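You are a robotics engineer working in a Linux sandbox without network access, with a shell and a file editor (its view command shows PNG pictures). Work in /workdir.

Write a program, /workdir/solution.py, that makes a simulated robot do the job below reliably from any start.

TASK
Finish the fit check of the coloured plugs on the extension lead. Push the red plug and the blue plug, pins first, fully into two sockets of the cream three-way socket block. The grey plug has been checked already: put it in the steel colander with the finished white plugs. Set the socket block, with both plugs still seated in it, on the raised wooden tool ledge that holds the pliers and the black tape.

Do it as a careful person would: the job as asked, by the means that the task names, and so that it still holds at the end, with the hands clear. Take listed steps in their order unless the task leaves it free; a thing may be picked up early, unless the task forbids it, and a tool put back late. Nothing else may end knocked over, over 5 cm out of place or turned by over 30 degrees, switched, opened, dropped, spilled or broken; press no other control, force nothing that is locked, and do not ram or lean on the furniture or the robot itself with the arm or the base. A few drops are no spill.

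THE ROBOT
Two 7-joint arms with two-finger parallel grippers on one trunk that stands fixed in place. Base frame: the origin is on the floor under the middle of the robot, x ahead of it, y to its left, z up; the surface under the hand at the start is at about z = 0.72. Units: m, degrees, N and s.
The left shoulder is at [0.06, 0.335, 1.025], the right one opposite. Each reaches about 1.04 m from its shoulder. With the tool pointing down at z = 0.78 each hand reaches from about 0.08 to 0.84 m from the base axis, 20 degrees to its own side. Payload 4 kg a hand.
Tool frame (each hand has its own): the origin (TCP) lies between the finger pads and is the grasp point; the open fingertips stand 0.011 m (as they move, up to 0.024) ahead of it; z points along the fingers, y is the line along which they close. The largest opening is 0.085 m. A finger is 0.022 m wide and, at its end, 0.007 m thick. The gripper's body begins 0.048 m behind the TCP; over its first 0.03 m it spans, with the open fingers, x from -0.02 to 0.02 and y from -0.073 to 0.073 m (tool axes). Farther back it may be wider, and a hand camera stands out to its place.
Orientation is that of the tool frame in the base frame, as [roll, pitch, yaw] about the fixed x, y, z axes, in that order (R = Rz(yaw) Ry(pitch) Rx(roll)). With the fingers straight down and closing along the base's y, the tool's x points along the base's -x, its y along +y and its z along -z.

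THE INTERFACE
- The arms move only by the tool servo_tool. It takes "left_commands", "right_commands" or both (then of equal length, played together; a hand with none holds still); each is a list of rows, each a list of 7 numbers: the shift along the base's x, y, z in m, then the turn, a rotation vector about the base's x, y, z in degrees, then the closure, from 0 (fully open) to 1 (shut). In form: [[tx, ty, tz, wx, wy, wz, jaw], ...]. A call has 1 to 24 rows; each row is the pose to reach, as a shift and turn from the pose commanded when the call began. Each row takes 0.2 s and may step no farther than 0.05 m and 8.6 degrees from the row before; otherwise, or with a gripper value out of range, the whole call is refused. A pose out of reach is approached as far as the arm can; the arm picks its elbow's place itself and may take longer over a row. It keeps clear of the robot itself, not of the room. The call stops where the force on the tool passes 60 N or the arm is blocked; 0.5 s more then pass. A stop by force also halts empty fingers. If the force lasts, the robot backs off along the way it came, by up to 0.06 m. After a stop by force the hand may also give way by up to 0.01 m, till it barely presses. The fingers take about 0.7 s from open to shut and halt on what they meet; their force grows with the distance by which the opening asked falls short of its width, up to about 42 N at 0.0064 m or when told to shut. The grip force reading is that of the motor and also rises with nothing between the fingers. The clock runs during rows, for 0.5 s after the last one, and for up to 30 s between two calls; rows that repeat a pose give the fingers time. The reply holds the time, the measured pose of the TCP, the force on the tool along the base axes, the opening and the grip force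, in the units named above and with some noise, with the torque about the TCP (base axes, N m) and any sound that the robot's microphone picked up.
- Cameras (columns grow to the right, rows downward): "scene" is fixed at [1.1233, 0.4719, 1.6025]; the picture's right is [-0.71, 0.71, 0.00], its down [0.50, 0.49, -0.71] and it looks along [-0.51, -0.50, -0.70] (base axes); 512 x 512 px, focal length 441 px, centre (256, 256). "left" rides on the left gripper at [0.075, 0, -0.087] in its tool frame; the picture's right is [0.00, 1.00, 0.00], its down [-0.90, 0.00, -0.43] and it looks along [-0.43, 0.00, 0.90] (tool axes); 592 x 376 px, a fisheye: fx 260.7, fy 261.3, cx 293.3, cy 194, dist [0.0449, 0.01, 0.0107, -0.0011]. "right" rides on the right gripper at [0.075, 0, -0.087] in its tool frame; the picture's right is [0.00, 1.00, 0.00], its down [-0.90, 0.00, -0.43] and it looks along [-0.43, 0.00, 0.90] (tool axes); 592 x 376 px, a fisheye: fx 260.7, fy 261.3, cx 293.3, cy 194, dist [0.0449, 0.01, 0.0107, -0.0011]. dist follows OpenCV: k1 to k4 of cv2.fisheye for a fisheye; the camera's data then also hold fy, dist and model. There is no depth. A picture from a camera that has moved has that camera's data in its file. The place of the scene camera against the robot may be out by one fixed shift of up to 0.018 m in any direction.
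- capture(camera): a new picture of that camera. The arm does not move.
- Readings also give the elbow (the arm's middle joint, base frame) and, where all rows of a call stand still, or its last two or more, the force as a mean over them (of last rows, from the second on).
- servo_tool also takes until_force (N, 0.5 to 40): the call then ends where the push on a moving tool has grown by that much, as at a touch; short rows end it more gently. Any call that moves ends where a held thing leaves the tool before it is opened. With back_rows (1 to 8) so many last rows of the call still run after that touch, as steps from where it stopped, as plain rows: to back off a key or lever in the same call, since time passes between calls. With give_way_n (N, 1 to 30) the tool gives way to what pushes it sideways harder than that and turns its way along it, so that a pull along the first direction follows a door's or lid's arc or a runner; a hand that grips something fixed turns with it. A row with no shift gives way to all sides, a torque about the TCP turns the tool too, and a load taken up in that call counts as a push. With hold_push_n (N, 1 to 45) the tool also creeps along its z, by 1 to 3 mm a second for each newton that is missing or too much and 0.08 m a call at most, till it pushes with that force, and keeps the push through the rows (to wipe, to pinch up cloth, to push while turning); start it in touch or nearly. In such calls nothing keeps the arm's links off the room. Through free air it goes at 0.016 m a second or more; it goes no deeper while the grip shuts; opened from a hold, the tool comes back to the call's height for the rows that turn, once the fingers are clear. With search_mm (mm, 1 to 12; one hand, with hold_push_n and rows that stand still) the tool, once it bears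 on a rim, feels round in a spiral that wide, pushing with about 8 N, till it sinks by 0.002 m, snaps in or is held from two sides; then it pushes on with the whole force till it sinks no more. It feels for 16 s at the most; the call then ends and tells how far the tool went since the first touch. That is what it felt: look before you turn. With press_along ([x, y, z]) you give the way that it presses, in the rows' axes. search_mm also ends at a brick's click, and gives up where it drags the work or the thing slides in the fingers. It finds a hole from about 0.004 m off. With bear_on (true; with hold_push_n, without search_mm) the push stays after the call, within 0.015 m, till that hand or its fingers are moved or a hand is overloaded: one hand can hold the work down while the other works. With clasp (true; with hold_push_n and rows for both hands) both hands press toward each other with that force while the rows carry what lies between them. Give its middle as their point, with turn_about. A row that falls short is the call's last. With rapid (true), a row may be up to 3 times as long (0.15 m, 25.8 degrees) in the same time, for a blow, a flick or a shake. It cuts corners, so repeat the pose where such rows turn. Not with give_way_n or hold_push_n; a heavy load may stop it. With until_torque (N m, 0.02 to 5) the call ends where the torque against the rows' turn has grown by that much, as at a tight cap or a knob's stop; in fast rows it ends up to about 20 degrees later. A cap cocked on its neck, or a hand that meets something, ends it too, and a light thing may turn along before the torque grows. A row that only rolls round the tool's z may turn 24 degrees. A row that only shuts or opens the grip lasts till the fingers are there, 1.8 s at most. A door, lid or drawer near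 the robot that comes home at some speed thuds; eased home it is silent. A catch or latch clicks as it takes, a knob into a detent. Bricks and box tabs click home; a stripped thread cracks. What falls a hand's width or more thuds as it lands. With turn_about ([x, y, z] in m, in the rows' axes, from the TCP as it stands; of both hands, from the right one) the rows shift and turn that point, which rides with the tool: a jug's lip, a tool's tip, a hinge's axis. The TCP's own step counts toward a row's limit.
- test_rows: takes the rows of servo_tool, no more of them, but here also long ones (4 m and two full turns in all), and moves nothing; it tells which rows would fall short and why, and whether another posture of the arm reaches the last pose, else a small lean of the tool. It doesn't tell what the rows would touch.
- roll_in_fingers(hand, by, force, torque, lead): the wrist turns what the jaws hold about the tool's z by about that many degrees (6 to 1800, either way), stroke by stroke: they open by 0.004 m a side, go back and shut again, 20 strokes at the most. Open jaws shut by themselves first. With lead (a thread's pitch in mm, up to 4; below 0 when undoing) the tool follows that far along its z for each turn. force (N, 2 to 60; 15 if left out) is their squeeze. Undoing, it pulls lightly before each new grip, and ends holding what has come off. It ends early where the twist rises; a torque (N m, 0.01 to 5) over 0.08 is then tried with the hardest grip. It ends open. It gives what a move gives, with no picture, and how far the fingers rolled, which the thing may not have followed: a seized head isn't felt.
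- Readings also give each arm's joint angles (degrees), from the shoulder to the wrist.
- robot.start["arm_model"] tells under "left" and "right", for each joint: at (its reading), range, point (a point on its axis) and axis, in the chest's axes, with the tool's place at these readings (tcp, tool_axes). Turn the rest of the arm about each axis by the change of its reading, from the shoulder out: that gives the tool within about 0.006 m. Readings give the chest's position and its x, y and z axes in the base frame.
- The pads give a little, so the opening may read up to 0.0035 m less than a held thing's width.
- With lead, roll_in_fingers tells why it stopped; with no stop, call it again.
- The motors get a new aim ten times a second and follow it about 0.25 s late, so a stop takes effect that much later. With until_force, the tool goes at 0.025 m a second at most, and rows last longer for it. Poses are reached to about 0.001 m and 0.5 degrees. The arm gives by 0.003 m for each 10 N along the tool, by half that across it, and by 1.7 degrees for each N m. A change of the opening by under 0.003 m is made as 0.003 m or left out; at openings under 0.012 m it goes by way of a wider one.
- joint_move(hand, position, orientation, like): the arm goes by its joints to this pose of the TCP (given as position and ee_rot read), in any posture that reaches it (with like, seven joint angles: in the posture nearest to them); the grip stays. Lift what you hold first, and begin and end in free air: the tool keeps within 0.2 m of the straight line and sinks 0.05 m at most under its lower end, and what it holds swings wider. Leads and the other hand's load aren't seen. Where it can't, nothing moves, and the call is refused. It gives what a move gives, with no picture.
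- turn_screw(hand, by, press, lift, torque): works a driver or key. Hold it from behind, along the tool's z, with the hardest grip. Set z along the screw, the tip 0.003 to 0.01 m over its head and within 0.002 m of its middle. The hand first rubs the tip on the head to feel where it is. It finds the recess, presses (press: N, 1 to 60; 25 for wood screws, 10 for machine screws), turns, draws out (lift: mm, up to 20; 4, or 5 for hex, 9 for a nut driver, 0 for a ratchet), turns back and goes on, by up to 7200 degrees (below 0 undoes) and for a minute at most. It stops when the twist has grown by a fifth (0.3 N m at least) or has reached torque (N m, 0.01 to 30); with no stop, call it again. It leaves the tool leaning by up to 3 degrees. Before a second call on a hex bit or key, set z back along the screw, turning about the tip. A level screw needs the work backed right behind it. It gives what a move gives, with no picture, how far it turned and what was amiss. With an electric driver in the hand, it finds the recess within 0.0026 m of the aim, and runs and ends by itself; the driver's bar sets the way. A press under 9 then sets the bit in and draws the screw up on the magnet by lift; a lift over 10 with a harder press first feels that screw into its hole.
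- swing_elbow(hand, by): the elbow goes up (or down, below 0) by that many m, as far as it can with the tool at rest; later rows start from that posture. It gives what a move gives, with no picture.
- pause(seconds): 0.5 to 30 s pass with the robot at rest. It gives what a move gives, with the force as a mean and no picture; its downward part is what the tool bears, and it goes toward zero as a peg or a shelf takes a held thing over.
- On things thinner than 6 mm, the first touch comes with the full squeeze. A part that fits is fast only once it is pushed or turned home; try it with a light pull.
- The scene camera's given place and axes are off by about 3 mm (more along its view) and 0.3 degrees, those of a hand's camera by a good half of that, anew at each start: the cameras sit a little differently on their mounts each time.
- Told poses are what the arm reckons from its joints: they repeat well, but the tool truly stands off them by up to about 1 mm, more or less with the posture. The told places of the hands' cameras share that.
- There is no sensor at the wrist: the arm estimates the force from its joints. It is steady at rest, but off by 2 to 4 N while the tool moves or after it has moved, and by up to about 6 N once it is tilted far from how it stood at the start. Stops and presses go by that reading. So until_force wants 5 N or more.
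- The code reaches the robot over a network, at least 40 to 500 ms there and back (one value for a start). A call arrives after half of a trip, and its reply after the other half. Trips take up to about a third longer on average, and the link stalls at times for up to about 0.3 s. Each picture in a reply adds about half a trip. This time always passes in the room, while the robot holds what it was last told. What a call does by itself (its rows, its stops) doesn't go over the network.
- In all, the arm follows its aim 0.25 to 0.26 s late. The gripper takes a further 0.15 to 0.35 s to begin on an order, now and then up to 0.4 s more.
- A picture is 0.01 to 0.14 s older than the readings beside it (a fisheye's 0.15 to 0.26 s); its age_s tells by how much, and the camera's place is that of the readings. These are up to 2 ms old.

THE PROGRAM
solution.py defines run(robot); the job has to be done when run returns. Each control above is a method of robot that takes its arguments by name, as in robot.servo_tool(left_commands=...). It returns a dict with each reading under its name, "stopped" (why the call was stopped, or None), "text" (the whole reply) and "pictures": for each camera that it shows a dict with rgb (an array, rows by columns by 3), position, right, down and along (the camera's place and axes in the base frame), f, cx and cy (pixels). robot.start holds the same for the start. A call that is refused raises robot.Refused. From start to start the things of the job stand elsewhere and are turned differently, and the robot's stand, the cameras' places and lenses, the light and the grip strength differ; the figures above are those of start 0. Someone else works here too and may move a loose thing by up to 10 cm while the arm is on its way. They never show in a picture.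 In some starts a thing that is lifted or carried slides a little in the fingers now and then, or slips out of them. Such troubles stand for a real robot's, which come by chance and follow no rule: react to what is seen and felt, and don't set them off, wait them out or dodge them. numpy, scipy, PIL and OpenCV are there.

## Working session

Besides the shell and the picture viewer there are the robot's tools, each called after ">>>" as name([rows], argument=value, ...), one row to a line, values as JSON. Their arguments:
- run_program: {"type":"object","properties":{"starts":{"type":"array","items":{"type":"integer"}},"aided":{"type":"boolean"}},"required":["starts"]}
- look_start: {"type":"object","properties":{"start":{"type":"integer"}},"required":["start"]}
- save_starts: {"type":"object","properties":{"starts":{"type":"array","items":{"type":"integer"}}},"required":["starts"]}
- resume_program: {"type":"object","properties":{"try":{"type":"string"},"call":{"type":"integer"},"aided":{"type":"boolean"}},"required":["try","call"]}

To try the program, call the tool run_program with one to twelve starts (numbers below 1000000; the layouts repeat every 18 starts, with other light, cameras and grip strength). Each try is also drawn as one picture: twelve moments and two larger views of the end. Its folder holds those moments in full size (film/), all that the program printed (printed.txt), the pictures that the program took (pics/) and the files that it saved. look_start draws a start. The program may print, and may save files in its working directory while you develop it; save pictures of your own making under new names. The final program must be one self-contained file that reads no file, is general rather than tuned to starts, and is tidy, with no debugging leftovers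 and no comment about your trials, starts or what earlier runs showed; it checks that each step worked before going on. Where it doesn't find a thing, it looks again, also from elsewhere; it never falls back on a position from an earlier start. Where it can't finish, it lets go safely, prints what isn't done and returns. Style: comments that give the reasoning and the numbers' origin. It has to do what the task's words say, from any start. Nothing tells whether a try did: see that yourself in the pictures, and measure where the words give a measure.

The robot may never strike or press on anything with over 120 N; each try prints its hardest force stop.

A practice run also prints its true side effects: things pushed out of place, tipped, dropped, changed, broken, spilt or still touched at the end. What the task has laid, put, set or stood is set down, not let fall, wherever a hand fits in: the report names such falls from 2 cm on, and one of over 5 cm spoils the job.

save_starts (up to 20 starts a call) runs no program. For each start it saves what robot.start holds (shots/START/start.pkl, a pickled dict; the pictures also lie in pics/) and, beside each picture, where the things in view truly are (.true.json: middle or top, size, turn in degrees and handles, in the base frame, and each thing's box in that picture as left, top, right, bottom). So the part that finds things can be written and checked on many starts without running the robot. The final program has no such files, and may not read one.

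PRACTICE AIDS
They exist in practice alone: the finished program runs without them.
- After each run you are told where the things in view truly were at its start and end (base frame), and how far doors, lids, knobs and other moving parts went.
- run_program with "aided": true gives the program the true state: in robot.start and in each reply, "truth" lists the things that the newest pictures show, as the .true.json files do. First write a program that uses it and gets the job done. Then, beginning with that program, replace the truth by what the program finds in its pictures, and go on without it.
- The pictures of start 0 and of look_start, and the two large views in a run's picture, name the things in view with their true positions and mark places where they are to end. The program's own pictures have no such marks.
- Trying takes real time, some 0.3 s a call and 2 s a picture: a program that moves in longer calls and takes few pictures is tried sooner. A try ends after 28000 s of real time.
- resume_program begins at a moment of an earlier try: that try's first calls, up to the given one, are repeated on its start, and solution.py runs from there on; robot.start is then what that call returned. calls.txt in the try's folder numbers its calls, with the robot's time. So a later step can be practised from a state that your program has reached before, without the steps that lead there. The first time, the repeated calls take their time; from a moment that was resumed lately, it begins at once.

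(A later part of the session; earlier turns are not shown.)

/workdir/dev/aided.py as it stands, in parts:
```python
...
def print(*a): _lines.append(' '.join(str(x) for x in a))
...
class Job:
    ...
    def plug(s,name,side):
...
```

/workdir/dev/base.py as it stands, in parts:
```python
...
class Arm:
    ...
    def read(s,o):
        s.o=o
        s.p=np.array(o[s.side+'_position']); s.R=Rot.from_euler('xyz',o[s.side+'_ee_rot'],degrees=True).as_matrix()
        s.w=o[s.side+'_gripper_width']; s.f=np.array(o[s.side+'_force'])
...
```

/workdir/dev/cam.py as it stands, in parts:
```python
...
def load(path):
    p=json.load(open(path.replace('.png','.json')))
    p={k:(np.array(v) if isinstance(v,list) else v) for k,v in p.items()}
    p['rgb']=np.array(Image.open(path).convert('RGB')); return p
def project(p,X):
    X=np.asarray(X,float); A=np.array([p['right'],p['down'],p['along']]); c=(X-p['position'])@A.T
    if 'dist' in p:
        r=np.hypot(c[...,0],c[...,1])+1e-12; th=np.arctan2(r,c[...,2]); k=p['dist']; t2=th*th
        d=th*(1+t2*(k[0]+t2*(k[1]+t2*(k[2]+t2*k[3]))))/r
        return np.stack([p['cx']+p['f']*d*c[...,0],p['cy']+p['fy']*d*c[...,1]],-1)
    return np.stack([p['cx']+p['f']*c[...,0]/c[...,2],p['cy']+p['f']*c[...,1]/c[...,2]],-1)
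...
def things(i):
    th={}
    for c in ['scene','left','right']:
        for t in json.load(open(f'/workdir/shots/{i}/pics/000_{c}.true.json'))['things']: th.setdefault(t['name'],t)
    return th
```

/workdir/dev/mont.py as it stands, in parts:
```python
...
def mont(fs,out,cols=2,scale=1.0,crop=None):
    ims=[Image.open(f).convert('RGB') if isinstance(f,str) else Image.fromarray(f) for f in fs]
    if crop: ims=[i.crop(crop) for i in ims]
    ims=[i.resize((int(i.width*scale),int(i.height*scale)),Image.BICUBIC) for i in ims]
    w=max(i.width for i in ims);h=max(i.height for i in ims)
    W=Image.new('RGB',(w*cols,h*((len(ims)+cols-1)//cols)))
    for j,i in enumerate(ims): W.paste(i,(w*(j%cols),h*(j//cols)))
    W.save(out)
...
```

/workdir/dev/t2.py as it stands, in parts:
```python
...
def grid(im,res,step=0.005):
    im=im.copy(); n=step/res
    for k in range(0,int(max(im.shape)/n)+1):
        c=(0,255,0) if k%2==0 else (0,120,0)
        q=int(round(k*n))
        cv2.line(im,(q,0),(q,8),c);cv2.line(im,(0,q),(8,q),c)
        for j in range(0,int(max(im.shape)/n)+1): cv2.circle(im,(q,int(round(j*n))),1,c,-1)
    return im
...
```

```bash
cd /workdir; for s in 18 20 24 28 29 33 26 30; do echo "== $s"; grep -E "MOVED|LOST|!|early|blocked|depth" runs/008_start$s/log.txt | cut -c1-170 | tr '\n' ';' | cut -c1-900; echo; done; echo; sed -n 3,32p runs/008_start20/log.txt | cut -c1-150;  echo; grep -A16 '^blue' runs/008_start29/log.txt | cut -c1-150
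```

```text
== 18
  depth 17.3;  depth 12.1;

== 20
  touched early left 17.6 [0.5509 0.0754 0.7576] e [0. 0. 0.] f [ 1.  -0.5  1.1] w 0.0402 q [13, 55, -26, 82, 28, 50, 132];  ! 20.9 ['stopped in row 2 (left hand): the held thing left the tool; the commanded pose is now the measured one'];  LOST 0.0;  touched early left 26.6 [0.5503 0.07   0.7637] e [0. 0. 0.] f [-1.2  0.7  1.1] w 0.0402 q [14, 55, -26, 82, 28, 51, 132];  LOST 0.0;  touched early left 36.4 [0.55   0.0695 0.7632] e [0. 0. 0.] f [-1.4 -0.2  1.2] w 0.0402 q [13, 54, -27, 82, 29, 50, 131];  LOST 0.0;  touched early left 45.5 [0.5502 0.0717 0.7634] e [0. 0. 0.] f [-0.4  0.8  1.1] w 0.0402 q [13, 55, -28, 82, 30, 50, 132];  LOST 0.0;  LOST on the way;  touched early left 64.0 [0.549  0.0732 0.7633] e [0. 0. 0.] f [-0.4  0.6  2.2] w 0.0402 q [12, 55, -30, 82, 31, 51, 132];  LOST 0.0;  touched early left 73.7 [0.5503 0.0738 0.7632] e [0. 0. 0.] f [ 0.3 -0.2  0.4] w 0.0402 q [11,

== 24
  depth 17.2;  depth 16.9;

== 28
  depth 16.7;  depth 17.0;

== 29
  depth 17.1;  depth -0.7;  snap blocked blue plug [0.516, -0.123, 0.768] -129.0 1 in tool [-1.1 -0.4 18.7] ;  ! 103.2 ['the right tool went since the first touch: [0.0003, -0.0001, -0.0001]'];  depth -0.5;

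== 33
  depth 16.6;  depth 16.7;

== 26
  depth 17.4;  depth 17.0;

== 30
  depth 16.5;  depth 16.5;


red
  snap hover red plug [0.55, 0.075, 0.727] -90.0 90 in tool [ 0.5  0.1 67.2] 
  snap at red plug [0.55, 0.075, 0.727] -90.0 90 in tool [ 0.7 -0.4 30.6] 
  touched early left 17.6 [0.5509 0.0754 0.7576] e [0. 0. 0.] f [ 1.  -0.5  1.1] w 0.0402 q [13, 55, -26, 82, 28, 50, 132]
  closed left 19.7 [0.5512 0.0746 0.7587] e [ 0.3 -0.8  1.1] f [0.  0.1 2.3] w 0.0 q [13, 55, -26, 82, 28, 50, 132]
  ! 20.9 ['stopped in row 2 (left hand): the held thing left the tool; the commanded pose is now the measured one']
  snap lifted red plug [0.55, 0.07, 0.727] -90.0 90 in tool [ 0.4 -5.2 75.3] 
  LOST 0.0
  snap hover red plug [0.55, 0.07, 0.727] -90.0 90 in tool [ 0.2  0.9 67.8] 
  snap at red plug [0.55, 0.07, 0.727] -90.0 90 in tool [ 0.1  0.  36.7] 
  touched early left 26.6 [0.5503 0.07   0.7637] e [0. 0. 0.] f [-1.2  0.7  1.1] w 0.0402 q [14, 55, -26, 82, 28, 51, 132]
  closed left 28.9 [0.5503 0.0699 0.7637] e [ 0.  -0.1  0. ] f [-0.5 -0.1 -0.2] w 0.0 q [14, 55, -26, 82, 28, 51, 132]
  snap lifted red plug [0.55, 0.07, 0.727] -90.0 90 in tool [ 0.1 -0.8 86.3] 
  LOST 0.0
  snap hover red plug [0.55, 0.07, 0.727] -90.0 90 in tool [-0.5  0.3 66.5] 
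  snap at red plug [0.55, 0.07, 0.727] -90.0 90 in tool [ 0.1  0.7 36.2] 
  touched early left 36.4 [0.55   0.0695 0.7632] e [0. 0. 0.] f [-1.4 -0.2  1.2] w 0.0402 q [13, 54, -27, 82, 29, 50, 131]
  closed left 38.7 [0.5497 0.0697 0.7629] e [-0.3  0.2 -0.3] f [0.1 1.  1.4] w 0.0 q [14, 54, -27, 82, 29, 50, 131]
  snap lifted red plug [0.55, 0.071, 0.727] -91.0 90 in tool [ 0.6  0.4 86.5] 
  LOST 0.0
  snap hover red plug [0.55, 0.071, 0.727] -91.0 90 in tool [ 0.  -0.6 67.7] 
  snap at red plug [0.55, 0.071, 0.727] -91.0 90 in tool [ 0.3 -0.8 36.4] 
  touched early left 45.5 [0.5502 0.0717 0.7634] e [0. 0. 0.] f [-0.4  0.8  1.1] w 0.0402 q [13, 55, -28, 82, 30, 50, 132]
  closed left 47.9 [0.5497 0.0716 0.7635] e [-0.5 -0.1  0.1] f [-0.2 -0.1 -0.5] w 0.0 q [13, 55, -28, 82, 30, 51, 132]
  snap lifted red plug [0.55, 0.073, 0.727] -93.0 90 in tool [-0.2  0.9 86.4] 
  LOST 0.0
  ho left 53.3 [ 0.5124 -0.0619  0.8506] e [ 0.   0.5 -0.5] f [ 0.3  1.4 -1.5] w 0.0 q [56, 42, 25, 125, 26, -41, 152]
  snap ho red plug [0.55, 0.073, 0.727] -93.0 90 in tool [139.9 121.7  22.5] 
  LOST on the way
  snap survey red plug [0.55, 0.073, 0.727] -93.0 90 in tool [-49.8  22.9 172.9] 

blue
  snap hover blue plug [0.55, -0.025, 0.727] -90.0 90 in tool [ 0.6  0.2 67.2] 
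  snap at blue plug [0.55, -0.025, 0.727] -90.0 90 in tool [ 0.6  0.1 22.3] 
  closed left 60.8 [ 0.5507 -0.0251  0.7493] e [ 0.7 -0.1  0.3] f [-0.4 -0.2  0.1] w 0.0285 q [24, 60, -24, 69, 25, 56, 128]
  snap lifted blue plug [0.55, -0.026, 0.777] -89.0 90 in tool [ 0.7 -0.7 21.3] 
  ho left 65.8 [ 0.5122 -0.0618  0.85  ] e [-0.2  0.6 -1.1] f [0.7 2.  0.4] w 0.0285 q [56, 42, 25, 125, 25, -42, 153]
  snap ho blue plug [0.524, -0.075, 0.836] -134.0 38 in tool [ 0.1 -1.1 22.5] 
  snap pre blue plug [0.524, -0.075, 0.836] -134.0 38 in tool [-0.4  0.8 79.4] 
  took right 72.3 [ 0.5319 -0.0823  0.851 ] e [-0.1 -0.3 -0.7] f [-0.9 -1.  -2.1] w 0.0149 q [2, 58, -19, 65, -16, 79, 36]
  snap held blue plug [0.523, -0.075, 0.837] -134.0 38 in tool [-1.  -0.2 18.1] 
  snap over blue plug [0.518, -0.122, 0.813] -129.0 1 in tool [ 0.5 -0.6 18. ] 
  snap near blue plug [0.516, -0.123, 0.771] -129.0 1 in tool [-1.9 -0.3 18.2] 
  depth -0.7
  snap blocked blue plug [0.516, -0.123, 0.768] -129.0 1 in tool [-1.1 -0.4 18.7] 
  ! 103.2 ['the right tool went since the first touch: [0.0003, -0.0001, -0.0001]']
  depth -0.5
  push right 105.3 [ 0.5181 -0.1221  0.7828] e [ 0.7  0.2 10.3] f [-2.5  0.3 25.8] w 0.0149 q [21, 44, -5, 95, 5, 41, 22]
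```

```bash
cd /workdir; cat > dev/lg.py <<'EOF'
import pickle,glob,sys
sys.path.insert(0,'/workdir/dev')
def log(run): return pickle.load(open(f'/workdir/runs/{run}/log.pkl','rb'))
def get(run,tag,cam=None): return [e for e in log(run) if e['tag']==tag and cam in(None,e['cam'])]
def tr(e,name):
    for t in e['truth']:
        if t['name']==name: return t
EOF
python3 - <<'EOF'
import sys; sys.path.insert(0,'dev')
from lg import *; from mont import mont
import numpy as np
g=lambda e:(255*(e['pic']['rgb']/255.)**0.75).astype(np.uint8)
ims=[g(get('008_start20','hover')[0]),g(get('008_start20','at')[0]),g(get('008_start20','at')[1]),
g(get('008_start18','bheld')[-1]),g(get('008_start18','bdone')[0]),g(get('008_start20','bdone')[0]),g(get('008_start33','bheld')[-1]),g(get('008_start33','bdone')[0]),g(get('008_start24','bdone')[0])]
mont(ims,'pics/a.png',3,0.95)
EOF
for s in 18 24 28 29 33 26 30; do grep -E "snap (lifted|ho|held|over|near|bheld|colander)" runs/008_start$s/log.txt | sed 's/.*in tool//' | tr -d '\n' | tr -s ' ' ; echo; done | cut -c1-420
```

```text
 [ 0.1 0.3 66.9] [-0.6 -0.2 21.5] [ 0.2 -0.1 22.9] [ 0.1 0.1 17.6] [ 0.5 -1. 17.6] [-0.3 -0.5 17.5] [-0.4 0.3 66.5] [-1.3 -0.6 22.1] [ 0.1 -0.1 22.1] [-0.2 -0.5 13.6] [-0.3 -0.4 13.4] [ 0.7 -0.6 13.3] [-15.5 0.2 67.6] [-0.2 -0.3 25.6] [-0.8 -0.9 24.6] [ 0.2 -0.5 24.7] [ 0.2 -0.4 19.6] [-0.7 -0.2 17.5] [-0.4 0.4 18.1] [-0.9 -0.5 17.7] 
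 [-0.7 0.6 66.8] [-0.3 -0.2 21.3] [-0.2 0.2 21.1] [-0.9 0.1 16.9] [-0.3 0.2 17.2] [-0.7 0.1 16.4] [-0.3 -0.3 67.4] [-0.2 0.2 22. ] [ 0.1 0.5 21.7] [ 0.7 -0.2 16.5] [-0.3 0.9 16.5] [ 0.3 0.6 16. ] [-16.6 -0.1 67.6] [-0.9 0.6 25.9] [-1.4 -0.1 24.7] [-0.5 -0.4 25.4] [ 0.5 0. 19.5] [ 0.4 0.1 19. ] [ 0.2 0.5 18.4] [ 0. -0.2 19. ] 
 [-0.3 -0.1 66.9] [-0.1 -0.8 22.1] [ 0.1 -0.5 21.5] [-0. -0.6 17.5] [-1.1 -1.5 16.3] [ 0.1 -1.5 16.4] [-0.1 -0. 67.2] [-0.5 -0.4 20.8] [-0.5 0. 20.8] [ 0.6 -0.4 17.6] [-0.7 -0.6 17.2] [-0.6 -1.2 17.5] [-16.7 0.1 67.8] [ 0.2 -0.9 25. ] [-0.9 -1. 25. ] [-0.5 -1.2 25.3] [-0. -0.1 18.7] [ 0.3 0.4 19.3] [-0.4 -0.5 19.3] 
 [-0.2 0.3 68. ] [-1.2 -1.2 22.1] [-1.2 -1.3 22.8] [-1.6 0.3 15.4] [-2.4 -1.1 15.8] [-1.9 -0.3 16. ] [ 0.6 0.2 67.2] [ 0.7 -0.7 21.3] [ 0.1 -1.1 22.5] [-1. -0.2 18.1] [ 0.5 -0.6 18. ] [-1.9 -0.3 18.2] [-11.4 -0.7 64.4] [ 3.2 0.1 21.4] [ 3.7 -1. 23. ] [ 2.8 -0.2 22.3] [ 0. 1.4 18.7] [ 0.5 0.6 18.5] [ 0.1 0.2 19.4] 
 [ 1.1 0.5 66.9] [ 0.2 -0.1 21.5] [ 0.8 0. 21.8] [ 0.8 -0.4 17.8] [ 0.6 -0.4 21.6] [ 0.3 0.6 22. ] [-0.8 -0.3 66.9] [-0.5 -0.1 21.5] [ 2.2 0.2 21.5] [ 0.1 0. 19.2] [-0. 0.2 19.1] [-0.6 -0.4 19.6] [-16.1 -0.3 67.9] [ 0.7 -0.6 24.8] [ 0.3 -0.5 25.3] [ 0.1 0.4 24.8] [ 0.4 -0.1 24. ] [ 0.6 0.3 28.7] [ 0.8 0.1 28.4] 
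 [ 0.6 0.7 67.3] [-0.3 0.2 20.5] [ 0.6 -0.8 20.8] [ 0.3 -0.4 16.7] [-0.1 -0.2 17.5] [-0.7 -0.3 17.4] [-1. 0.3 67. ] [ 1.2 0.6 21.7] [ 2.2 0.4 20.7] [-0.4 -0.2 20.2] [-1.2 0. 19.5] [-1. -0.4 19.7] [-16.8 -0.6 67.7] [ 0.7 -1.4 25.3] [ 0.7 -1.4 24.8] [-0.1 -0.3 25.7] [-0. -1.7 19.2] [ 0.8 0.5 18.8] [ 1.4 0.1 18.7] [ 2.1 -0.2 18.6] 
 [-0.8 -0.1 67.5] [ 0.4 -0.4 21.1] [-0.7 -0.2 20.7] [ 0.5 0.1 17.6] [-0.4 -0.3 17. ] [-0.4 -0.3 17.7] [ 0.2 -0.3 67.3] [ 0.7 -0.6 21.8] [ 0.1 0.3 23.1] [ 0.3 -0.3 17.6] [ 0.5 -0.9 17.6] [-0.2 -0.3 17.9] [-16. 0.2 68. ] [-0.4 0.3 24.6] [ 0.4 -0.2 23.6] [-0.5 -0.2 24.5] [ 0.8 0.8 17.9] [ 1.2 0.4 19.2] [ 0.8 0.4 18.9] 
```

View /workdir/pics/a.png

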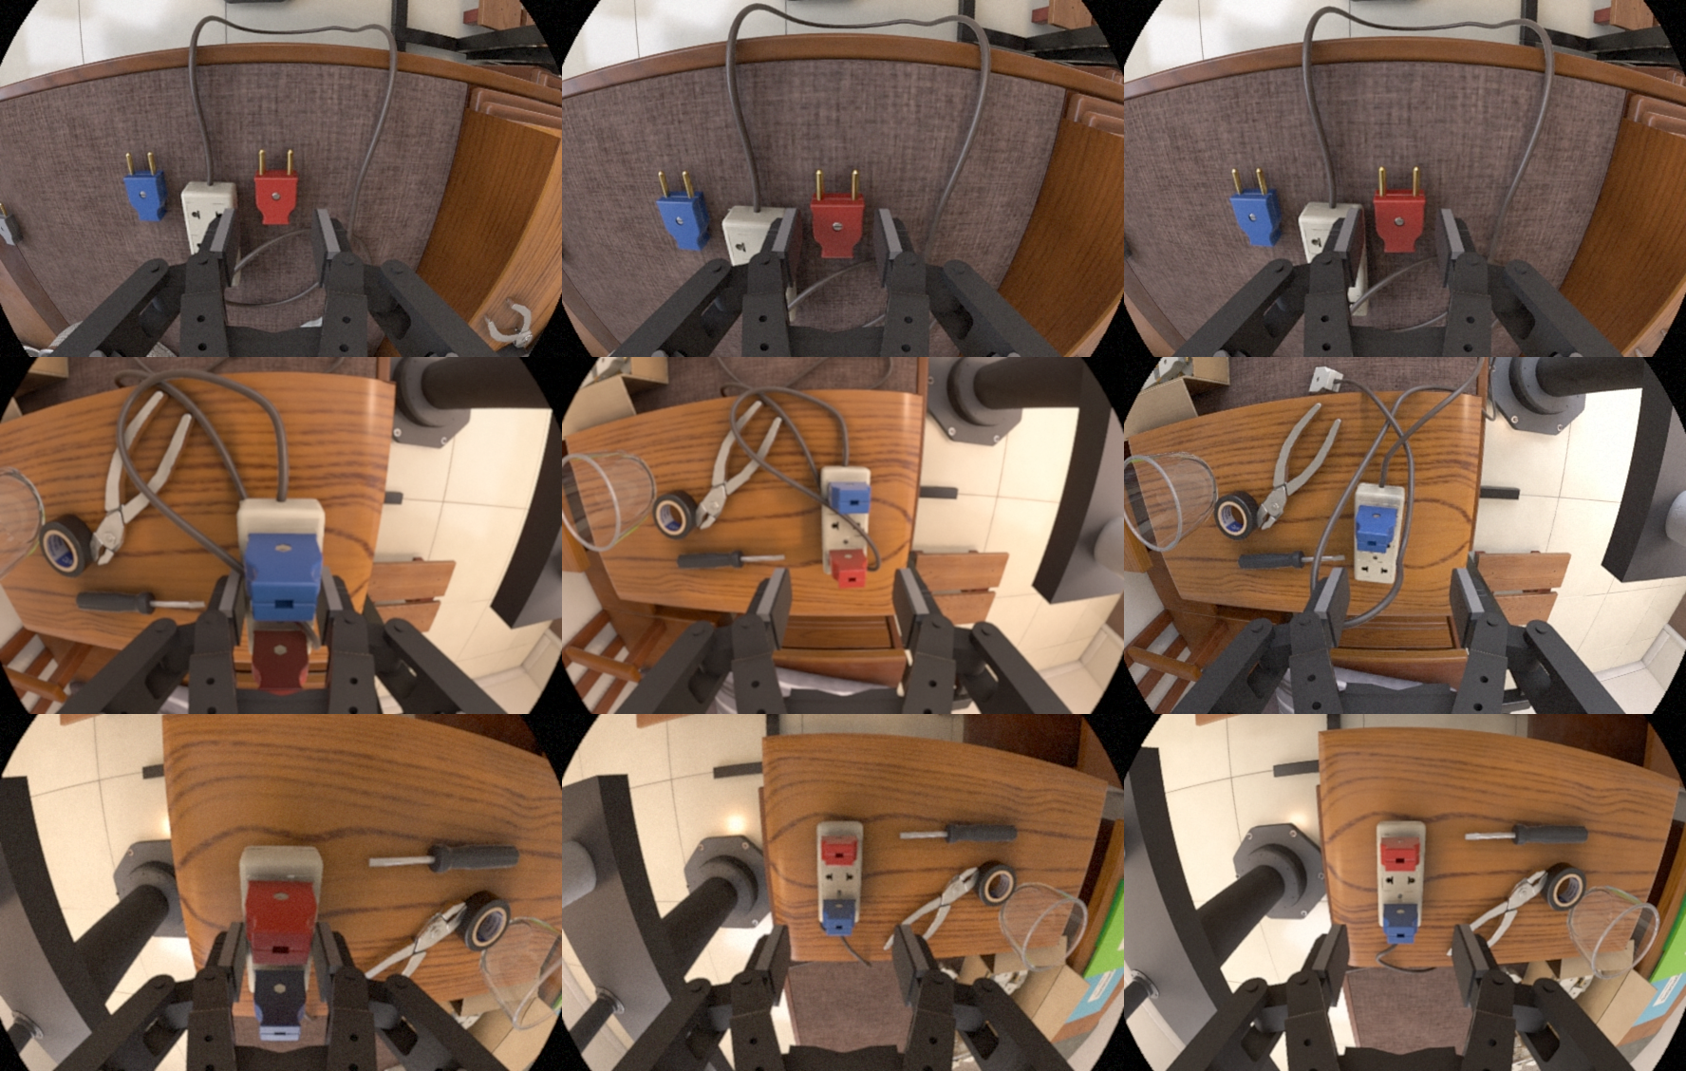

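```bash
cd /workdir; grep -E "snap (held|over|near|bheld|bdone)" runs/008_start33/log.txt | cut -c1-130; cat > dev/t3.py <<'EOF'
import sys; sys.path.insert(0,'/workdir/dev')
from cam import *; from lg import *
import glob, collections
np.set_printoptions(precision=2,suppress=True,linewidth=200)
S=collections.defaultdict(list)
def feat(p,pts):
    uv=project(p,np.array(pts))
    if (uv[:,0]<30).any() or (uv[:,0]>p['rgb'].shape[1]-30).any() or (uv[:,1]<3).any() or (uv[:,1]>215).any(): return None
    c=np.median(p['rgb'][np.round(uv[:,1]).astype(int),np.round(uv[:,0]).astype(int)],0)+6.
    l=np.log(c); return np.array([l[0]-l[1],l[2]-l[1],l.mean()])
def one(p,T):
    for n in ['red plug','blue plug','grey plug','green plug','three-way socket block','plug cover','tool ledge']:
        t=T.get(n)
        if not t: continue
        if n=='tool ledge':
            c=np.array(t['top'])+[-0.1,0,0]; pts=[c+[a,b,0] for a in(-.02,0,.02) for b in(-.04,-.02,0,.02,.04)]
        else:
            c=np.array(t['centre'])
            if c[2]>0.735: continue
            if 'three' in n:
                a=np.radians(t['yaw']); ex=np.array([np.cos(a),np.sin(a),0]); ey=np.array([-ex[1],ex[0],0])
                pts=[c+ex*i+ey*j+[0,0,.011] for i in(-.012,.012) for j in(-.038,-.014,.014,.038)]
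            elif n=='plug cover': pts=[c+[i,j,.003] for i in(-.005,.005) for j in(-.005,.005)]
            else: pts=[c+[i,j,.008] for i in(-.004,0,.008) for j in(-.008,.008)]
        f=feat(p,pts)
        r=T.get('red plug',T.get('blue plug'))
        if f is None: continue
        u=p['rgb'][:200,60:-60].reshape(-1,3)+6.; l=np.log(u); F=np.c_[l[:,0]-l[:,1],l[:,2]-l[:,1],l.mean(1)]
        m=feat(p,[[T['steel colander']['centre'][0]-.275+a,T['steel colander']['centre'][1]+b,.72] for a in(-.04,-.02,.02,.04,.06) for b in(-.07,-.04,0.0,.08,.16,.18,.26)]) if 'steel colander' in T else None
        S[n].append(f)
        if m is not None:
            S[n+' - mat'].append(f-m)
            if n=='red plug': S['mat'].append(m)
for i in range(18):
    for c in('left','right'): one(load(f'shots/{i}/pics/000_{c}.png'),things(i))
for r in glob.glob('runs/00[78]*'):
    T={}
    for e in log(r[5:]):
        T.update({t['name']:t for t in e['truth']})
        if e['tag'] in('survey','hover','ledge'): one(e['pic'],T)
for k in sorted(S):
    a=np.array(S[k]); print(k.ljust(30),len(a),'min',a.min(0),'med',np.median(a,0),'max',a.max(0))
EOF
python3 dev/t3.py
```

```text
  snap held red plug [0.525, -0.073, 0.838] -135.0 38 in tool [ 0.8 -0.4 17.8] 
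  snap over red plug [0.465, -0.137, 0.81] -178.0 0 in tool [ 0.6 -0.4 21.6] 
  snap near red plug [0.464, -0.138, 0.772] -178.0 0 in tool [ 0.3  0.6 22. ] 
  snap held blue plug [0.523, -0.073, 0.836] -135.0 38 in tool [ 0.1  0.  19.2] 
  snap over blue plug [0.462, -0.082, 0.811] -178.0 0 in tool [-0.   0.2 19.1] 
  snap near blue plug [0.461, -0.082, 0.771] -178.0 0 in tool [-0.6 -0.4 19.6] 
  snap bheld three-way socket block [0.463, -0.11, 0.755] -178.0 2 in tool [ 0.4 -0.1 24. ] 
  snap bheld three-way socket block [0.5, 0.116, 0.771] -1.0 5 in tool [ 0.6  0.3 28.7] 
  snap bheld three-way socket block [0.504, 0.331, 0.831] -1.0 5 in tool [ 0.8  0.1 28.4] 
  snap bdone three-way socket block [0.503, 0.331, 0.817] -1.0 2 in tool [  0.2  -1.3 121.7] 
blue plug                      87 min [-0.66  0.46  4.27] med [-0.41  0.56  4.52] max [-0.24  0.67  4.91]
blue plug - mat                52 min [-0.8   0.57  0.01] med [-0.66  0.66  0.15] max [-0.53  0.74  0.31]
green plug                     57 min [-0.92 -0.6   4.33] med [-0.52 -0.35  4.69] max [-0.1  -0.17  5.05]
green plug - mat               53 min [-1.05 -0.46 -0.09] med [-0.76 -0.28  0.21] max [-0.48 -0.07  0.68]
grey plug                      61 min [-0.1  -0.06  4.83] med [0.02 0.01 5.05] max [0.11 0.08 5.34]
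grey plug - mat                61 min [-0.25  0.08  0.46] med [-0.22  0.12  0.63] max [-0.18  0.16  0.84]
mat                            47 min [ 0.13 -0.16  4.17] med [ 0.24 -0.1   4.4 ] max [ 0.34 -0.03  4.88]
plug cover                     20 min [-0.01 -0.11  5.09] med [ 0.02 -0.04  5.24] max [ 0.1  -0.01  5.4 ]
plug cover - mat               20 min [-0.24  0.01  0.73] med [-0.21  0.04  0.84] max [-0.13  0.07  0.92]
red plug                       70 min [ 0.78 -0.31  4.02] med [ 1.19 -0.16  4.23] max [1.4  0.45 4.61]
red plug - mat                 47 min [ 0.53 -0.17 -0.36] med [ 0.94 -0.06 -0.11] max [1.15 0.51 0.09]
three-way socket block         72 min [-0.11 -0.2   4.47] med [ 0.05 -0.09  5.29] max [0.72 0.11 5.5 ]
three-way socket block - mat   63 min [-0.24 -0.05  0.24] med [-0.18 -0.    0.9 ] max [0.11 0.23 1.08]
tool ledge                     38 min [ 0.43 -0.86  4.12] med [ 0.51 -0.77  4.46] max [ 0.6  -0.63  4.75]
tool ledge - mat               29 min [ 0.21 -0.76 -0.13] med [ 0.26 -0.66  0.07] max [ 0.33 -0.53  0.22]
```

```bash
cd /workdir; mkdir -p src; cat > src/a_head.py <<'EOF'
"""Fit check of two plugs on an extension lead.

The plugs lie flat but have to go in pins down, and the desk is too far out for
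one hand to turn them so. The left hand therefore lifts a plug by its sides and
passes it to the right one, which takes it from the tail and pushes it straight
down. The right hand then lays the grey plug in the colander, and the left one
sets the block on the ledge.

Everything is found with the hand cameras, heights are confirmed by touch, and
each thing is looked at again just before it is gripped, as it may have been
moved. Lengths are in m, angles in degrees, forces in N, all in the base frame.
"""
from dataclasses import dataclass, replace

import cv2
import numpy as np
from scipy.spatial.transform import Rotation

UP = np.array([0.0, 0.0, 1.0])
NOMINAL_DESK = 0.72                # from the task; refined by touch

# Sizes of the things, measured in close-ups from the hand cameras.
PLUG_THICK, PLUG_WIDE = 0.015, 0.0285
PLUG_FRONT, PLUG_TAIL = 0.010, -0.027     # along the pins, from the middle of the wide part
PIN_LONG, PIN_RADIUS, PIN_OFFSET = 0.0173, 0.002, 0.0095
BLOCK_LONG, BLOCK_WIDE, BLOCK_HIGH = 0.089, 0.037, 0.021
SOCKET_PITCH = 0.028               # each socket's two holes lie across the block
SEATED_HIGH = BLOCK_HIGH + PLUG_FRONT - PLUG_TAIL
LEAD_THICK = 0.005
COLANDER_RADIUS, COLANDER_HIGH = 0.106, 0.085

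# Outlines seen from above, anticlockwise, in each thing's own axes.
_half = [(PLUG_FRONT, 0.014), (-0.0105, 0.0137), (-0.018, 0.009), (PLUG_TAIL, 0.0095)]
PLUG_OUTLINE = np.array(_half + [(x, -y) for x, y in _half[::-1]])
BLOCK_OUTLINE = np.array([(1, 1), (-1, 1), (-1, -1), (1, -1)]) * [BLOCK_LONG / 2, BLOCK_WIDE / 2]
_ring = np.radians(np.arange(0, 360, 10))
COLANDER_OUTLINE = COLANDER_RADIUS * np.c_[np.cos(_ring), np.sin(_ring)]
HOLES = np.array([(i * SOCKET_PITCH, j * PIN_OFFSET) for i in (-1, 0, 1) for j in (-1, 1)])
SCREWS = np.array([(-SOCKET_PITCH / 2, 0.0), (SOCKET_PITCH / 2, 0.0)])

# Colours are (log R/G, log B/G, mean log brightness), which the exposure only shifts.
# The desk mat serves as the grey card: pictures are shifted till it has this colour.
MAT_COLOUR = np.array([0.24, -0.10, 4.4])


class Trouble(Exception):
    """A step did not work out; the message says what was seen or felt."""


# --------------------------------------------------------------------------- geometry

def heading(angle):
    """Level unit vector(s) at this angle from the base's x."""
    a = np.radians(angle)
    return np.stack([np.cos(a), np.sin(a), np.zeros_like(a)], -1)


def bearing(vector):
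    return float(np.degrees(np.arctan2(vector[1], vector[0])))


def wrap(angle, near=0.0, period=360.0):
    """The equivalent of an angle that lies closest to `near`."""
    return (angle - near + period / 2) % period - period / 2 + near


def ramp(value, low, high):
    return np.clip((value - low) / (high - low), 0, 1)


@dataclass
class Place:
    """Where a thing stands: the point under its middle, and the way its own x points."""
    point: np.ndarray
    angle: float = 0.0
    score: float = 0.0

    def at(self, along=0.0, across=0.0, height=0.0):
        along, across, height = (np.asarray(v, float)[..., None] for v in (along, across, height))
        return (self.point + along * heading(self.angle) + across * heading(self.angle + 90)
                + height * UP)

    def local(self, points):
        offset = np.asarray(points) - self.point
        return offset @ heading(self.angle), offset @ heading(self.angle + 90)

    def differs(self, other, distance, angle, period=360.0):
        return (np.linalg.norm((self.point - other.point)[:2]) > distance
                or abs(wrap(self.angle - other.angle, 0, period)) > angle)


@dataclass
class Grid:
    """A level raster on which pictures are laid out as seen from straight above."""
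    low: tuple
    high: tuple
    cell: float

    def points(self, z):
        xs, ys = (np.arange(a, b, self.cell) for a, b in zip(self.low, self.high))
        return np.stack(np.broadcast_arrays(xs[:, None], ys[None, :], z), -1)

    @staticmethod
    def around(point, reach, cell):
        return Grid(point[:2] - reach, point[:2] + reach, cell)


EOF
cat > src/b_vision.py <<'EOF'
# --------------------------------------------------------------------------- seeing

class View:
    """One picture with its camera, and how much each pixel looks like each material."""

    def __init__(self, picture, desk):
        self.desk = desk
        self.origin = np.array(picture["position"], float)
        self.axes = np.array([picture[k] for k in ("right", "down", "along")], float)
        self.focal = np.array([picture["f"], picture.get("fy", picture["f"])])
        self.centre = np.array([picture["cx"], picture["cy"]])
        self.dist = picture.get("dist")
        # The offset of 6 grey levels keeps grain in dark parts from passing as colour.
        logs = np.log(cv2.GaussianBlur(picture["rgb"].astype(np.float32), (0, 0), 0.6) + 6)
        self.colour = np.dstack([logs[..., 0] - logs[..., 1], logs[..., 2] - logs[..., 1],
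                                 logs.mean(2)])
        # The hand's own fingers fill the picture from about 25 rows under its centre.
        self.clear = np.ones(logs.shape[:2], np.float32)
        if self.dist is not None:
            self.clear[int(self.centre[1]) + 25:] = 0
        self.colour += (MAT_COLOUR - self.mat_colour()).astype(np.float32)

    def pixels(self, points):
        seen = (np.asarray(points) - self.origin) @ self.axes.T
        radius = np.hypot(seen[..., 0], seen[..., 1]) + 1e-9
        angle = np.arctan2(radius, seen[..., 2])
        if self.dist is None:
            spread = np.tan(np.minimum(angle, 1.5))
        else:
            spread = angle * np.polyval([*self.dist[::-1], 1.0], angle ** 2)
        return self.centre + self.focal * seen[..., :2] * (spread / radius)[..., None]

    def sample(self, image, points):
        """The image's values at an array of points in the room; 0 outside the picture."""
        points = np.asarray(points)
        where = self.pixels(points.reshape(-1, points.shape[-2], 3)).astype(np.float32)
        values = cv2.remap(image, where[..., 0], where[..., 1], cv2.INTER_LINEAR)
        return values.reshape(points.shape[:-1] + image.shape[2:])

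    def mat_colour(self):
        """The commonest colour near the mat's on the desk in front of the robot."""
        points = Grid((0.42, -0.45), (0.75, 0.25), 0.004).points(self.desk)
        blurred = cv2.GaussianBlur(self.colour, (0, 0), 1.5)
        colours = self.sample(blurred, points)[self.sample(self.clear, points) > 0.99]
        found = MAT_COLOUR
        for spread in (0.16, 0.10, 0.06):
            near = colours[(np.linalg.norm(colours[:, :2] - found[:2], axis=1) < spread)
                           & (np.abs(colours[:, 2] - found[2]) < 0.65)]
            if len(near) < 300:
                return MAT_COLOUR
            found = np.median(near, axis=0)
        return found

    def like(self, material):
        """0 to 1 for each pixel. The limits lie midway between the materials' colours."""
        red, blue, light = np.moveaxis(self.colour, 2, 0)
        light = light - MAT_COLOUR[2]

        def near(r, b, low, high):
            return 1 - ramp(np.hypot(red - r, blue - b), low, high)

        if material == "red":           # wood and the orange tester are short of blue too
            return ramp(red + 0.8 * np.minimum(blue, 0), 0.4, 0.7)
        if material == "blue":
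            return ramp(blue - red, 0.1, 0.45) * ramp(blue, 0.0, 0.2)
        if material == "green":
            return ramp(-red, 0.15, 0.35) * ramp(-blue, 0.0, 0.15)
        if material == "grey":
            return near(0.02, 0.02, 0.11, 0.2) * ramp(light, 0.15, 0.4)
        if material == "cream":
            return near(0.06, -0.12, 0.2, 0.3) * ramp(light, 0.25, 0.55)
        if material == "steel":
            return near(0.06, -0.08, 0.14, 0.24) * ramp(light, 0.0, 0.3)
        if material == "brass":
            return ramp(-blue, 0.2, 0.45) * (1 - ramp(red, 0.35, 0.5))
        if material == "wood":
            return ramp(-blue, 0.25, 0.45) * ramp(red, 0.22, 0.34)
        return near(*MAT_COLOUR[:2], 0.08, 0.16) * (1 - ramp(np.abs(light), 0.35, 0.6))


def best_place(rate, start, shift, turn, steps=3, rounds=4):
    """Search ever finer grids of shifts and turns about `start` for the best rating.

    rate(spread) gives a rating for each candidate, where spread(along, across, height)
    turns points in the thing's axes into an array of candidates by points by 3.
    """
    best = start
    for _ in range(rounds):
        shifts = np.linspace(-shift, shift, 2 * steps + 1)
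        turns = np.linspace(-turn, turn, 2 * max(2, int(turn / 10)) + 1) if turn else [0.0]
        dx, dy, angle = (v.ravel() for v in np.meshgrid(shifts, shifts, turns))
        angle = angle + best.angle
        middle = best.point + np.c_[dx, dy, 0 * dx]
        ahead, left = heading(angle), heading(angle + 90)

        def spread(along, across, height):
            return (middle[:, None] + along[:, None] * ahead[:, None]
                    + across[:, None] * left[:, None] + np.asarray(height)[..., None] * UP)

        ratings = rate(spread)
        i = int(np.argmax(ratings))
        best = Place(middle[i], float(wrap(angle[i])), float(ratings[i]))
        shift, turn = 1.2 * shift / steps, min(turn / 2, 10)
    return best


def outline_rating(view, mask, outline, high, gaps):
    """Rates a prism's place: its top is to lie on the mask, its surroundings off it.

    Side faces may be lit or shaded, so they count for neither: beyond an edge that
    faces the camera, the surroundings are taken at the prism's foot.
    """
    points, normals = [], []
    for a, b in zip(outline, np.roll(outline, -1, axis=0)):
        length = np.linalg.norm(b - a)
        count = max(1, round(length / (2 * gaps[-1])))
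        points += [a + (b - a) * (k + 0.5) / count for k in range(count)]
        normals += [np.array([b[1] - a[1], a[0] - b[0]]) / length] * count
    points, normals = np.array(points), np.array(normals)
    inner = np.vstack([points - gap * normals for gap in gaps])
    outer = np.vstack([points + gap * normals for gap in gaps])

    def rate(spread):
        top, around = spread(*inner.T, high), spread(*outer.T, high)
        facing = np.sum((around - top) * (view.origin - around), -1) > 0
        around[..., 2] -= high * facing
        return view.sample(mask, top).mean(1) - view.sample(mask, around).mean(1)

    return rate


def blobs(view, mask, grid, height, size, most=5):
    """Points on the desk under the strongest blobs of about this radius at this height."""
    points = grid.points(view.desk + height)
    plan = view.sample(mask, points)
    strength = (cv2.GaussianBlur(plan, (0, 0), 0.6 * size / grid.cell)
                - cv2.GaussianBlur(plan, (0, 0), 1.6 * size / grid.cell))
    found = []
    while len(found) < most and strength.max() > 0.12:
        peak = points[np.unravel_index(np.argmax(strength), strength.shape)]
        found.append(peak - height * UP)
        strength[np.linalg.norm(points - peak, axis=-1) < 1.5 * size] = 0
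    return found


def find_plug(view, name, grid, usable=lambda place: True):
    """A plug of this colour that lies flat on the desk (its x along the pins), or None."""
    mask, brass = view.like(name), view.like("brass")
    body = outline_rating(view, mask, PLUG_OUTLINE, PLUG_THICK, (0.001, 0.0025))
    along = np.tile(PLUG_FRONT + np.array([0.006, 0.010, 0.014]), 2)
    across = np.repeat([-PIN_OFFSET, PIN_OFFSET], 3)

    def pins(spread):
        on, off = (view.sample(brass, spread(along, across * k, PLUG_THICK / 2)).mean(1)
                   for k in (1.0, 0.2))
        return on - off

    found = []
    for point in blobs(view, mask, grid, PLUG_THICK, 0.015, 8 if name == "grey" else 3):
        place = best_place(lambda spread: body(spread) + 0.15 * pins(spread),
                           Place(point), 0.012, 180, steps=4, rounds=2)
        place = best_place(body, place, 0.002, 5, rounds=3)
        if place.score > 0.5 and usable(place):
            found.append(place)
    if name == "grey":
        found = [place for place in found if whiteness(view, place) < 0.78]
        return min(found, key=lambda place: whiteness(view, place) - place.score, default=None)
    return max(found, key=lambda place: place.score, default=None)


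def whiteness(view, plug):
    """About 0.55 for the grey plug and 0.95 for a white one, which is lighter and less blue."""
    face = plug.at([-0.008, 0, 0.006] * 2, [-0.008] * 3 + [0.008] * 3, PLUG_THICK)
    _, blue, light = np.median(view.sample(view.colour, face), axis=0)
    return light - MAT_COLOUR[2] - 2.0 * blue


def darkness(view):
    """How much darker than its bright surroundings a small spot is, from 0 to 1."""
    light = view.colour[..., 2]
    kernel = cv2.getStructuringElement(cv2.MORPH_ELLIPSE, (19, 19))
    closed = cv2.morphologyEx(light, cv2.MORPH_CLOSE, kernel)
    return (1 - np.exp(light - closed)) * ramp(closed - MAT_COLOUR[2], 0.25, 0.5)


def holes_rating(view, dark, holes):
    """Rates a block's place: dark within each round hole, light just outside of it."""
    ring = heading(np.arange(0, 360, 45.0))[:, :2]
    inner = np.vstack([hole + 0.0016 * ring for hole in holes])
    # A flat slot joins each hole on its inner side, so only the outer half is ringed.
    arc = heading(np.arange(-10, 191, 25.0))[:, :2]
    outer = np.vstack([hole + 0.0032 * arc * [1, np.sign(hole[1])] for hole in holes])
    return lambda spread: (view.sample(dark, spread(*inner.T, BLOCK_HIGH)).mean(1)
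                           - view.sample(dark, spread(*outer.T, BLOCK_HIGH)).mean(1))


def find_block(view, grid):
    """The socket block (its x along the row of sockets, either way round), or None."""
    cream, dark = view.like("cream"), darkness(view)
    # Seated plugs hide part of the block and part of its surroundings alike.
    mask = np.maximum(cream, 0.6 * np.maximum(view.like("red"), view.like("blue")))
    body = outline_rating(view, mask, BLOCK_OUTLINE, BLOCK_HIGH, (0.002, 0.004))
    holes = holes_rating(view, dark, HOLES)
    found = []
    for point in blobs(view, mask, grid, BLOCK_HIGH, 0.022, 6):
        place = best_place(body, Place(point), 0.028, 90, steps=7, rounds=2)
        if place.score > 0.4:
            found.append(best_place(lambda spread: body(spread) + holes(spread),
                                    place, 0.005, 6, steps=4))
    best = max(found, key=lambda place: place.score, default=None)
    return best if best and best.score > 0.62 else None


def find_colander(view, grid):
    """The middle of the colander, from its rim, or None."""
    mask = cv2.GaussianBlur(view.like("steel"), (0, 0), 1.5)
    inner = np.vstack([COLANDER_OUTLINE * k for k in (0.97, 0.85, 0.6)])
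    outer = np.vstack([COLANDER_OUTLINE * k for k in (1.06, 1.15)])

    def rate(spread):
        return (view.sample(mask, spread(*inner.T, COLANDER_HIGH)).mean(1)
                - view.sample(mask, spread(*outer.T, COLANDER_HIGH)).mean(1))

    found = [best_place(rate, Place(point), 0.06, 0, steps=8)
             for point in blobs(view, mask, grid, COLANDER_HIGH, 0.09, 4)]
    best = max(found, key=lambda place: place.score, default=None)
    return best if best and best.score > 0.4 else None


EOF
cat > dev/t4.py <<'EOF'
import sys,time,glob,collections; sys.path.insert(0,'/workdir/dev')
exec(open('/workdir/src/a_head.py').read()+open('/workdir/src/b_vision.py').read())
from cam import load,things
from lg import *
np.set_printoptions(precision=2,suppress=True,linewidth=200)
WHOLE=Grid((0.33,-0.6),(0.8,0.25),0.003)
S=collections.defaultdict(list)
def check(src,tag,p,T,names,near):
    v=View(p,0.72)
    for n in names:
        t=T.get(n+' plug' if n in('red','blue','grey') else {'block':'three-way socket block','col':'steel colander'}[n])
        if t is None: continue
        c=np.array(t['centre'])
        if n!='col' and c[2]>0.735: continue
        uv=v.pixels(c); vis=20<uv[0]<p['rgb'].shape[1]-20 and 10<uv[1]<(205 if 'dist' in p else 500)
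        g=Grid.around(c,0.12 if n!='col' else 0.25,0.003) if near else WHOLE
        if n=='col' and not near: g=Grid((0.4,-0.6),(1.0,0.3),0.005)
        t0=time.time()
        pl=find_block(v,g) if n=='block' else find_colander(v,g) if n=='col' else find_plug(v,n,g)
        dt=time.time()-t0
        if pl is None:
            if vis: print('MISS',src,tag,n,uv)
            continue
        e=(pl.point-c)[:2]*1e3; ea=wrap(pl.angle-t['yaw']+90,0,180 if n=='block' else 360) if n!='col' else 0
        if np.linalg.norm(e)>(8 if n!='col' else 15) or abs(ea)>8: print('BAD',src,tag,n,e,round(ea),round(pl.score,2),vis, round(whiteness(v,pl),2))
        else: S[tag+' '+n].append([*e,ea,pl.score,dt,whiteness(v,pl) if n=='grey' else 0])
if __name__=='__main__':
  for i in range(18):
    for c in('right','scene'): check(i,'start_'+c,load(f'shots/{i}/pics/000_{c}.png'),things(i),['red','blue','grey','block','col'] ,False)
  for r in sorted(glob.glob('runs/00[78]*')):
    T={}; k=0
    for j,e in enumerate(log(r[5:])):
        T.update({t['name']:t for t in e['truth']}); src=r[5:]+':'+str(j)
        if 'start20' in r and 5<j<44: continue
        if e['tag']=='survey' and j<2: check(src,'survey',e['pic'],T,['red','blue','grey','block'],False)
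        if e['tag']=='hover': check(src,'hover',e['pic'],T,['red','blue'] if e['cam']=='left' else ['grey'],True)
        if e['tag'] in('over','seated','bhover'): check(src,e['tag'],e['pic'],T,['block'],True)
        if e['tag'] in('colander',): check(src,e['tag'],e['pic'],T,['col'],True)
  for k in sorted(S):
    a=np.array(S[k]); print(k.ljust(20),len(a),'mean',a.mean(0),'sd',a.std(0)[:3],'min score',a[:,3].min().round(2),'maxwhite',a[:,5].max().round(2))
EOF
python3 dev/t4.py
```

```text
BAD 0 start_right col [-43.72 -19.9 ] 0 0.48 False 0.96
BAD 0 start_scene red [ 9.99 -0.73] -2 0.65 True 0.41
BAD 0 start_scene blue [ 8.79 -2.35] 5 0.62 True 0.04
MISS 0 start_scene grey [194.74 250.43]
BAD 0 start_scene col [-432.03  522.58] 0 0.43 True 1.26
MISS 1 start_scene blue [262.97 287.96]
BAD 1 start_scene grey [-50.59 217.49] 1 0.61 True 0.47
BAD 1 start_scene block [ -0.06 -11.  ] 0 0.96 True 0.96
BAD 1 start_scene col [-407.57  280.76] 0 0.45 True 0.97
BAD 3 start_scene red [6.71 3.4 ] -170 0.63 True 0.15
BAD 3 start_scene blue [-11.46   6.61] -2 0.71 True -0.95
BAD 3 start_scene grey [-12.21   3.5 ] 1 0.86 True 0.65
BAD 3 start_scene block [-12.18   5.21] 0 1.13 True 1.17
BAD 4 start_right col [-30.22 -22.21] 0 0.45 False 0.98
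MISS 4 start_scene grey [198.74 255.89]
BAD 4 start_scene col [-404.81  211.55] 0 0.42 True 1.33
BAD 5 start_right col [-35.42 -22.48] 0 0.45 False 1.02
BAD 5 start_scene grey [-3.61 -7.7 ] 0 0.87 True 0.71
BAD 6 start_right col [-35.66 -11.2 ] 0 0.48 False 1.0
MISS 6 start_scene red [296.2  325.19]
BAD 6 start_scene blue [ -9.89 -13.16] -3 0.6 True -0.26
BAD 6 start_scene grey [161.26 321.11] -99 0.72 True 0.73
BAD 6 start_scene block [-14.58 -23.16] -2 1.14 True 1.16
MISS 6 start_scene col [144.37 302.36]
BAD 7 start_right col [ 149.   -305.15] 0 0.42 False 0.54
BAD 7 start_scene col [-405.07 -293.83] 0 0.51 True 1.26
BAD 8 start_right col [ 9.18 30.83] 0 0.43 False 0.72
MISS 8 start_scene col [134.79 252.07]
MISS 9 start_scene red [285.52 318.53]
MISS 9 start_scene blue [262.17 297.1 ]
MISS 9 start_scene grey [203.32 262.49]
BAD 9 start_scene block [-6.67 -4.91] 0 1.03 True 1.21
MISS 9 start_scene col [138.52 297.31]
BAD 10 start_scene red [17.53 -0.77] -174 0.62 True 0.18
BAD 11 start_right col [-29.66 -12.74] 0 0.48 False 0.93
BAD 11 start_scene red [23.79 -8.73] 174 0.62 True -0.74
BAD 11 start_scene blue [  5.58 -15.65] -3 0.64 True 0.08
BAD 11 start_scene grey [  3.16 -23.67] -2 0.77 True 0.7
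BAD 11 start_scene block [  1.86 -21.81] 0 0.84 True 1.16
MISS 11 start_scene col [140.68 292.53]
BAD 12 start_scene red [14.89  2.01] -170 0.66 True 0.1
BAD 12 start_scene col [-396.78  263.85] 0 0.46 True 0.97
BAD 13 start_right col [ 11.53 -18.01] 0 0.41 False 0.92
BAD 13 start_scene red [-3.27 -8.04] -1 0.69 True 0.36
BAD 13 start_scene blue [ -5.33 -10.99] 1 0.71 True -0.29
MISS 13 start_scene grey [193.17 269.49]
BAD 13 start_scene block [ -6.91 -13.31] 0 1.06 True 1.14
BAD 13 start_scene col [25.49 42.02] 0 0.41 True 0.7
BAD 14 start_scene red [14.63  7.37] 174 0.61 True -0.46
BAD 14 start_scene blue [15.81  4.83] 169 0.52 True -0.84
BAD 14 start_scene grey [-58.06 221.95] -3 0.57 True 0.56
MISS 14 start_scene col [147.18 312.53]
BAD 15 start_right col [-29.39 -18.34] 0 0.42 False 0.86
BAD 15 start_scene red [7.27 5.37] 174 0.63 True 0.06
BAD 15 start_scene blue [-10.5   13.32] -1 0.65 True -0.98
BAD 15 start_scene grey [-11.17   9.39] -2 0.92 True 0.61
BAD 15 start_scene block [-12.77  12.55] 0 1.11 True 1.18
BAD 15 start_scene col [-13.67 -16.83] 0 0.49 True 0.76
BAD 16 start_right red [  3.4  -11.69] 102 0.62 True 0.24
BAD 16 start_scene red [-11.15  -3.75] -2 0.71 True 0.4
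BAD 16 start_scene blue [-12.27  -5.75] 1 0.75 True -0.44
MISS 16 start_scene grey [179.73 253.29]
BAD 16 start_scene block [-14.73  -6.24] 0 1.11 True 1.26
BAD 16 start_scene col [232.59 -82.39] 0 0.45 True 0.47
BAD 17 start_right col [ 1.15 27.82] 0 0.4 False 0.76
BAD 007_start1:0 survey grey [247.27 337.19] 129 0.57 True 0.46
BAD 008_start18:24 hover grey [ 35.63 104.22] -155 0.55 False -0.19
BAD 008_start24:24 hover grey [-12.13 114.26] 26 0.56 False -0.07
MISS 008_start26:33 bhover block [292.62 184.06]
BAD 008_start29:1 survey red [ 5.15 -3.41] 25 0.6 True 0.28
BAD 008_start29:23 seated block [ 20.13 -17.22] -3 0.87 True 1.04
BAD 008_start30:0 survey grey [252.8  339.37] 129 0.55 True 0.39
bhover block         11 mean [-0.16 -0.92  0.05  0.88  0.95  0.  ] sd [1.32 1.56 1.54] min score 0.67 maxwhite 0.0
colander col         9 mean [ 1.78 -1.39  0.    0.56  0.13  0.  ] sd [1.39 1.87 0.  ] min score 0.49 maxwhite 0.0
hover blue           19 mean [-1.32  0.49  0.03  0.98  0.23  0.  ] sd [1.76 1.3  0.59] min score 0.88 maxwhite 0.0
hover grey           7 mean [ 0.1  -0.5   0.18  0.99  0.38  0.66] sd [1.36 1.09 0.28] min score 0.99 maxwhite 0.75
hover red            11 mean [-1.24 -0.69 -0.61  0.94  0.23  0.  ] sd [1.69 1.97 0.6 ] min score 0.9 maxwhite 0.0
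over block           17 mean [0.56 0.2  0.21 1.35 0.96 0.  ] sd [1.46 0.86 0.55] min score 1.04 maxwhite 0.0
seated block         16 mean [1.01 0.09 0.12 1.08 0.89 0.  ] sd [1.3  1.1  0.64] min score 0.67 maxwhite 0.0
start_right block    18 mean [-1.19 -1.71  0.04  1.2   1.07  0.  ] sd [1.73 1.26 0.39] min score 0.97 maxwhite 0.0
start_right blue     18 mean [-0.28 -1.49 -0.97  0.8   0.23  0.  ] sd [1.92 1.46 1.03] min score 0.74 maxwhite 0.0
start_right col      2 mean [-10.5   -5.12   0.     0.46   0.12   0.  ] sd [1.34 0.01 0.  ] min score 0.4 maxwhite 0.0
start_right grey     18 mean [-0.56 -1.67 -0.07  0.86  0.69  0.63] sd [1.78 1.44 0.97] min score 0.8 maxwhite 0.72
start_right red      17 mean [-0.19 -2.07 -0.7   0.7   0.26  0.  ] sd [1.96 1.66 2.1 ] min score 0.62 maxwhite 0.0
start_scene block    10 mean [-1.81 -0.97 -0.28  1.1   1.11  0.  ] sd [3.03 4.05 0.48] min score 0.96 maxwhite 0.0
start_scene blue     8 mean [0.16 1.15 1.02 0.69 0.21 0.  ] sd [2.46 3.87 2.19] min score 0.52 maxwhite 0.0
start_scene col      5 mean [ 1.91 -5.56  0.    0.52  0.13  0.  ] sd [5.33 3.36 0.  ] min score 0.44 maxwhite 0.0
start_scene grey     6 mean [-1.96  0.35 -0.73  0.85  0.64  0.64] sd [2.26 2.85 0.67] min score 0.77 maxwhite 0.67
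start_scene red      7 mean [1.71 1.33 1.25 0.65 0.21 0.  ] sd [2.33 4.54 0.82] min score 0.54 maxwhite 0.0
survey block         18 mean [-0.15 -0.23 -0.08  1.25  1.05  0.  ] sd [1.55 1.87 0.4 ] min score 0.93 maxwhite 0.0
survey blue          18 mean [ 0.34 -0.32  0.14  0.86  0.21  0.  ] sd [1.89 1.63 0.97] min score 0.64 maxwhite 0.0
survey grey          16 mean [-0.17 -0.48 -0.16  0.9   0.68  0.62] sd [1.65 1.94 0.84] min score 0.81 maxwhite 0.68
survey red           17 mean [ 0.68 -0.91  1.03  0.76  0.26  0.  ] sd [1.86 1.37 1.65] min score 0.69 maxwhite 0.0
```

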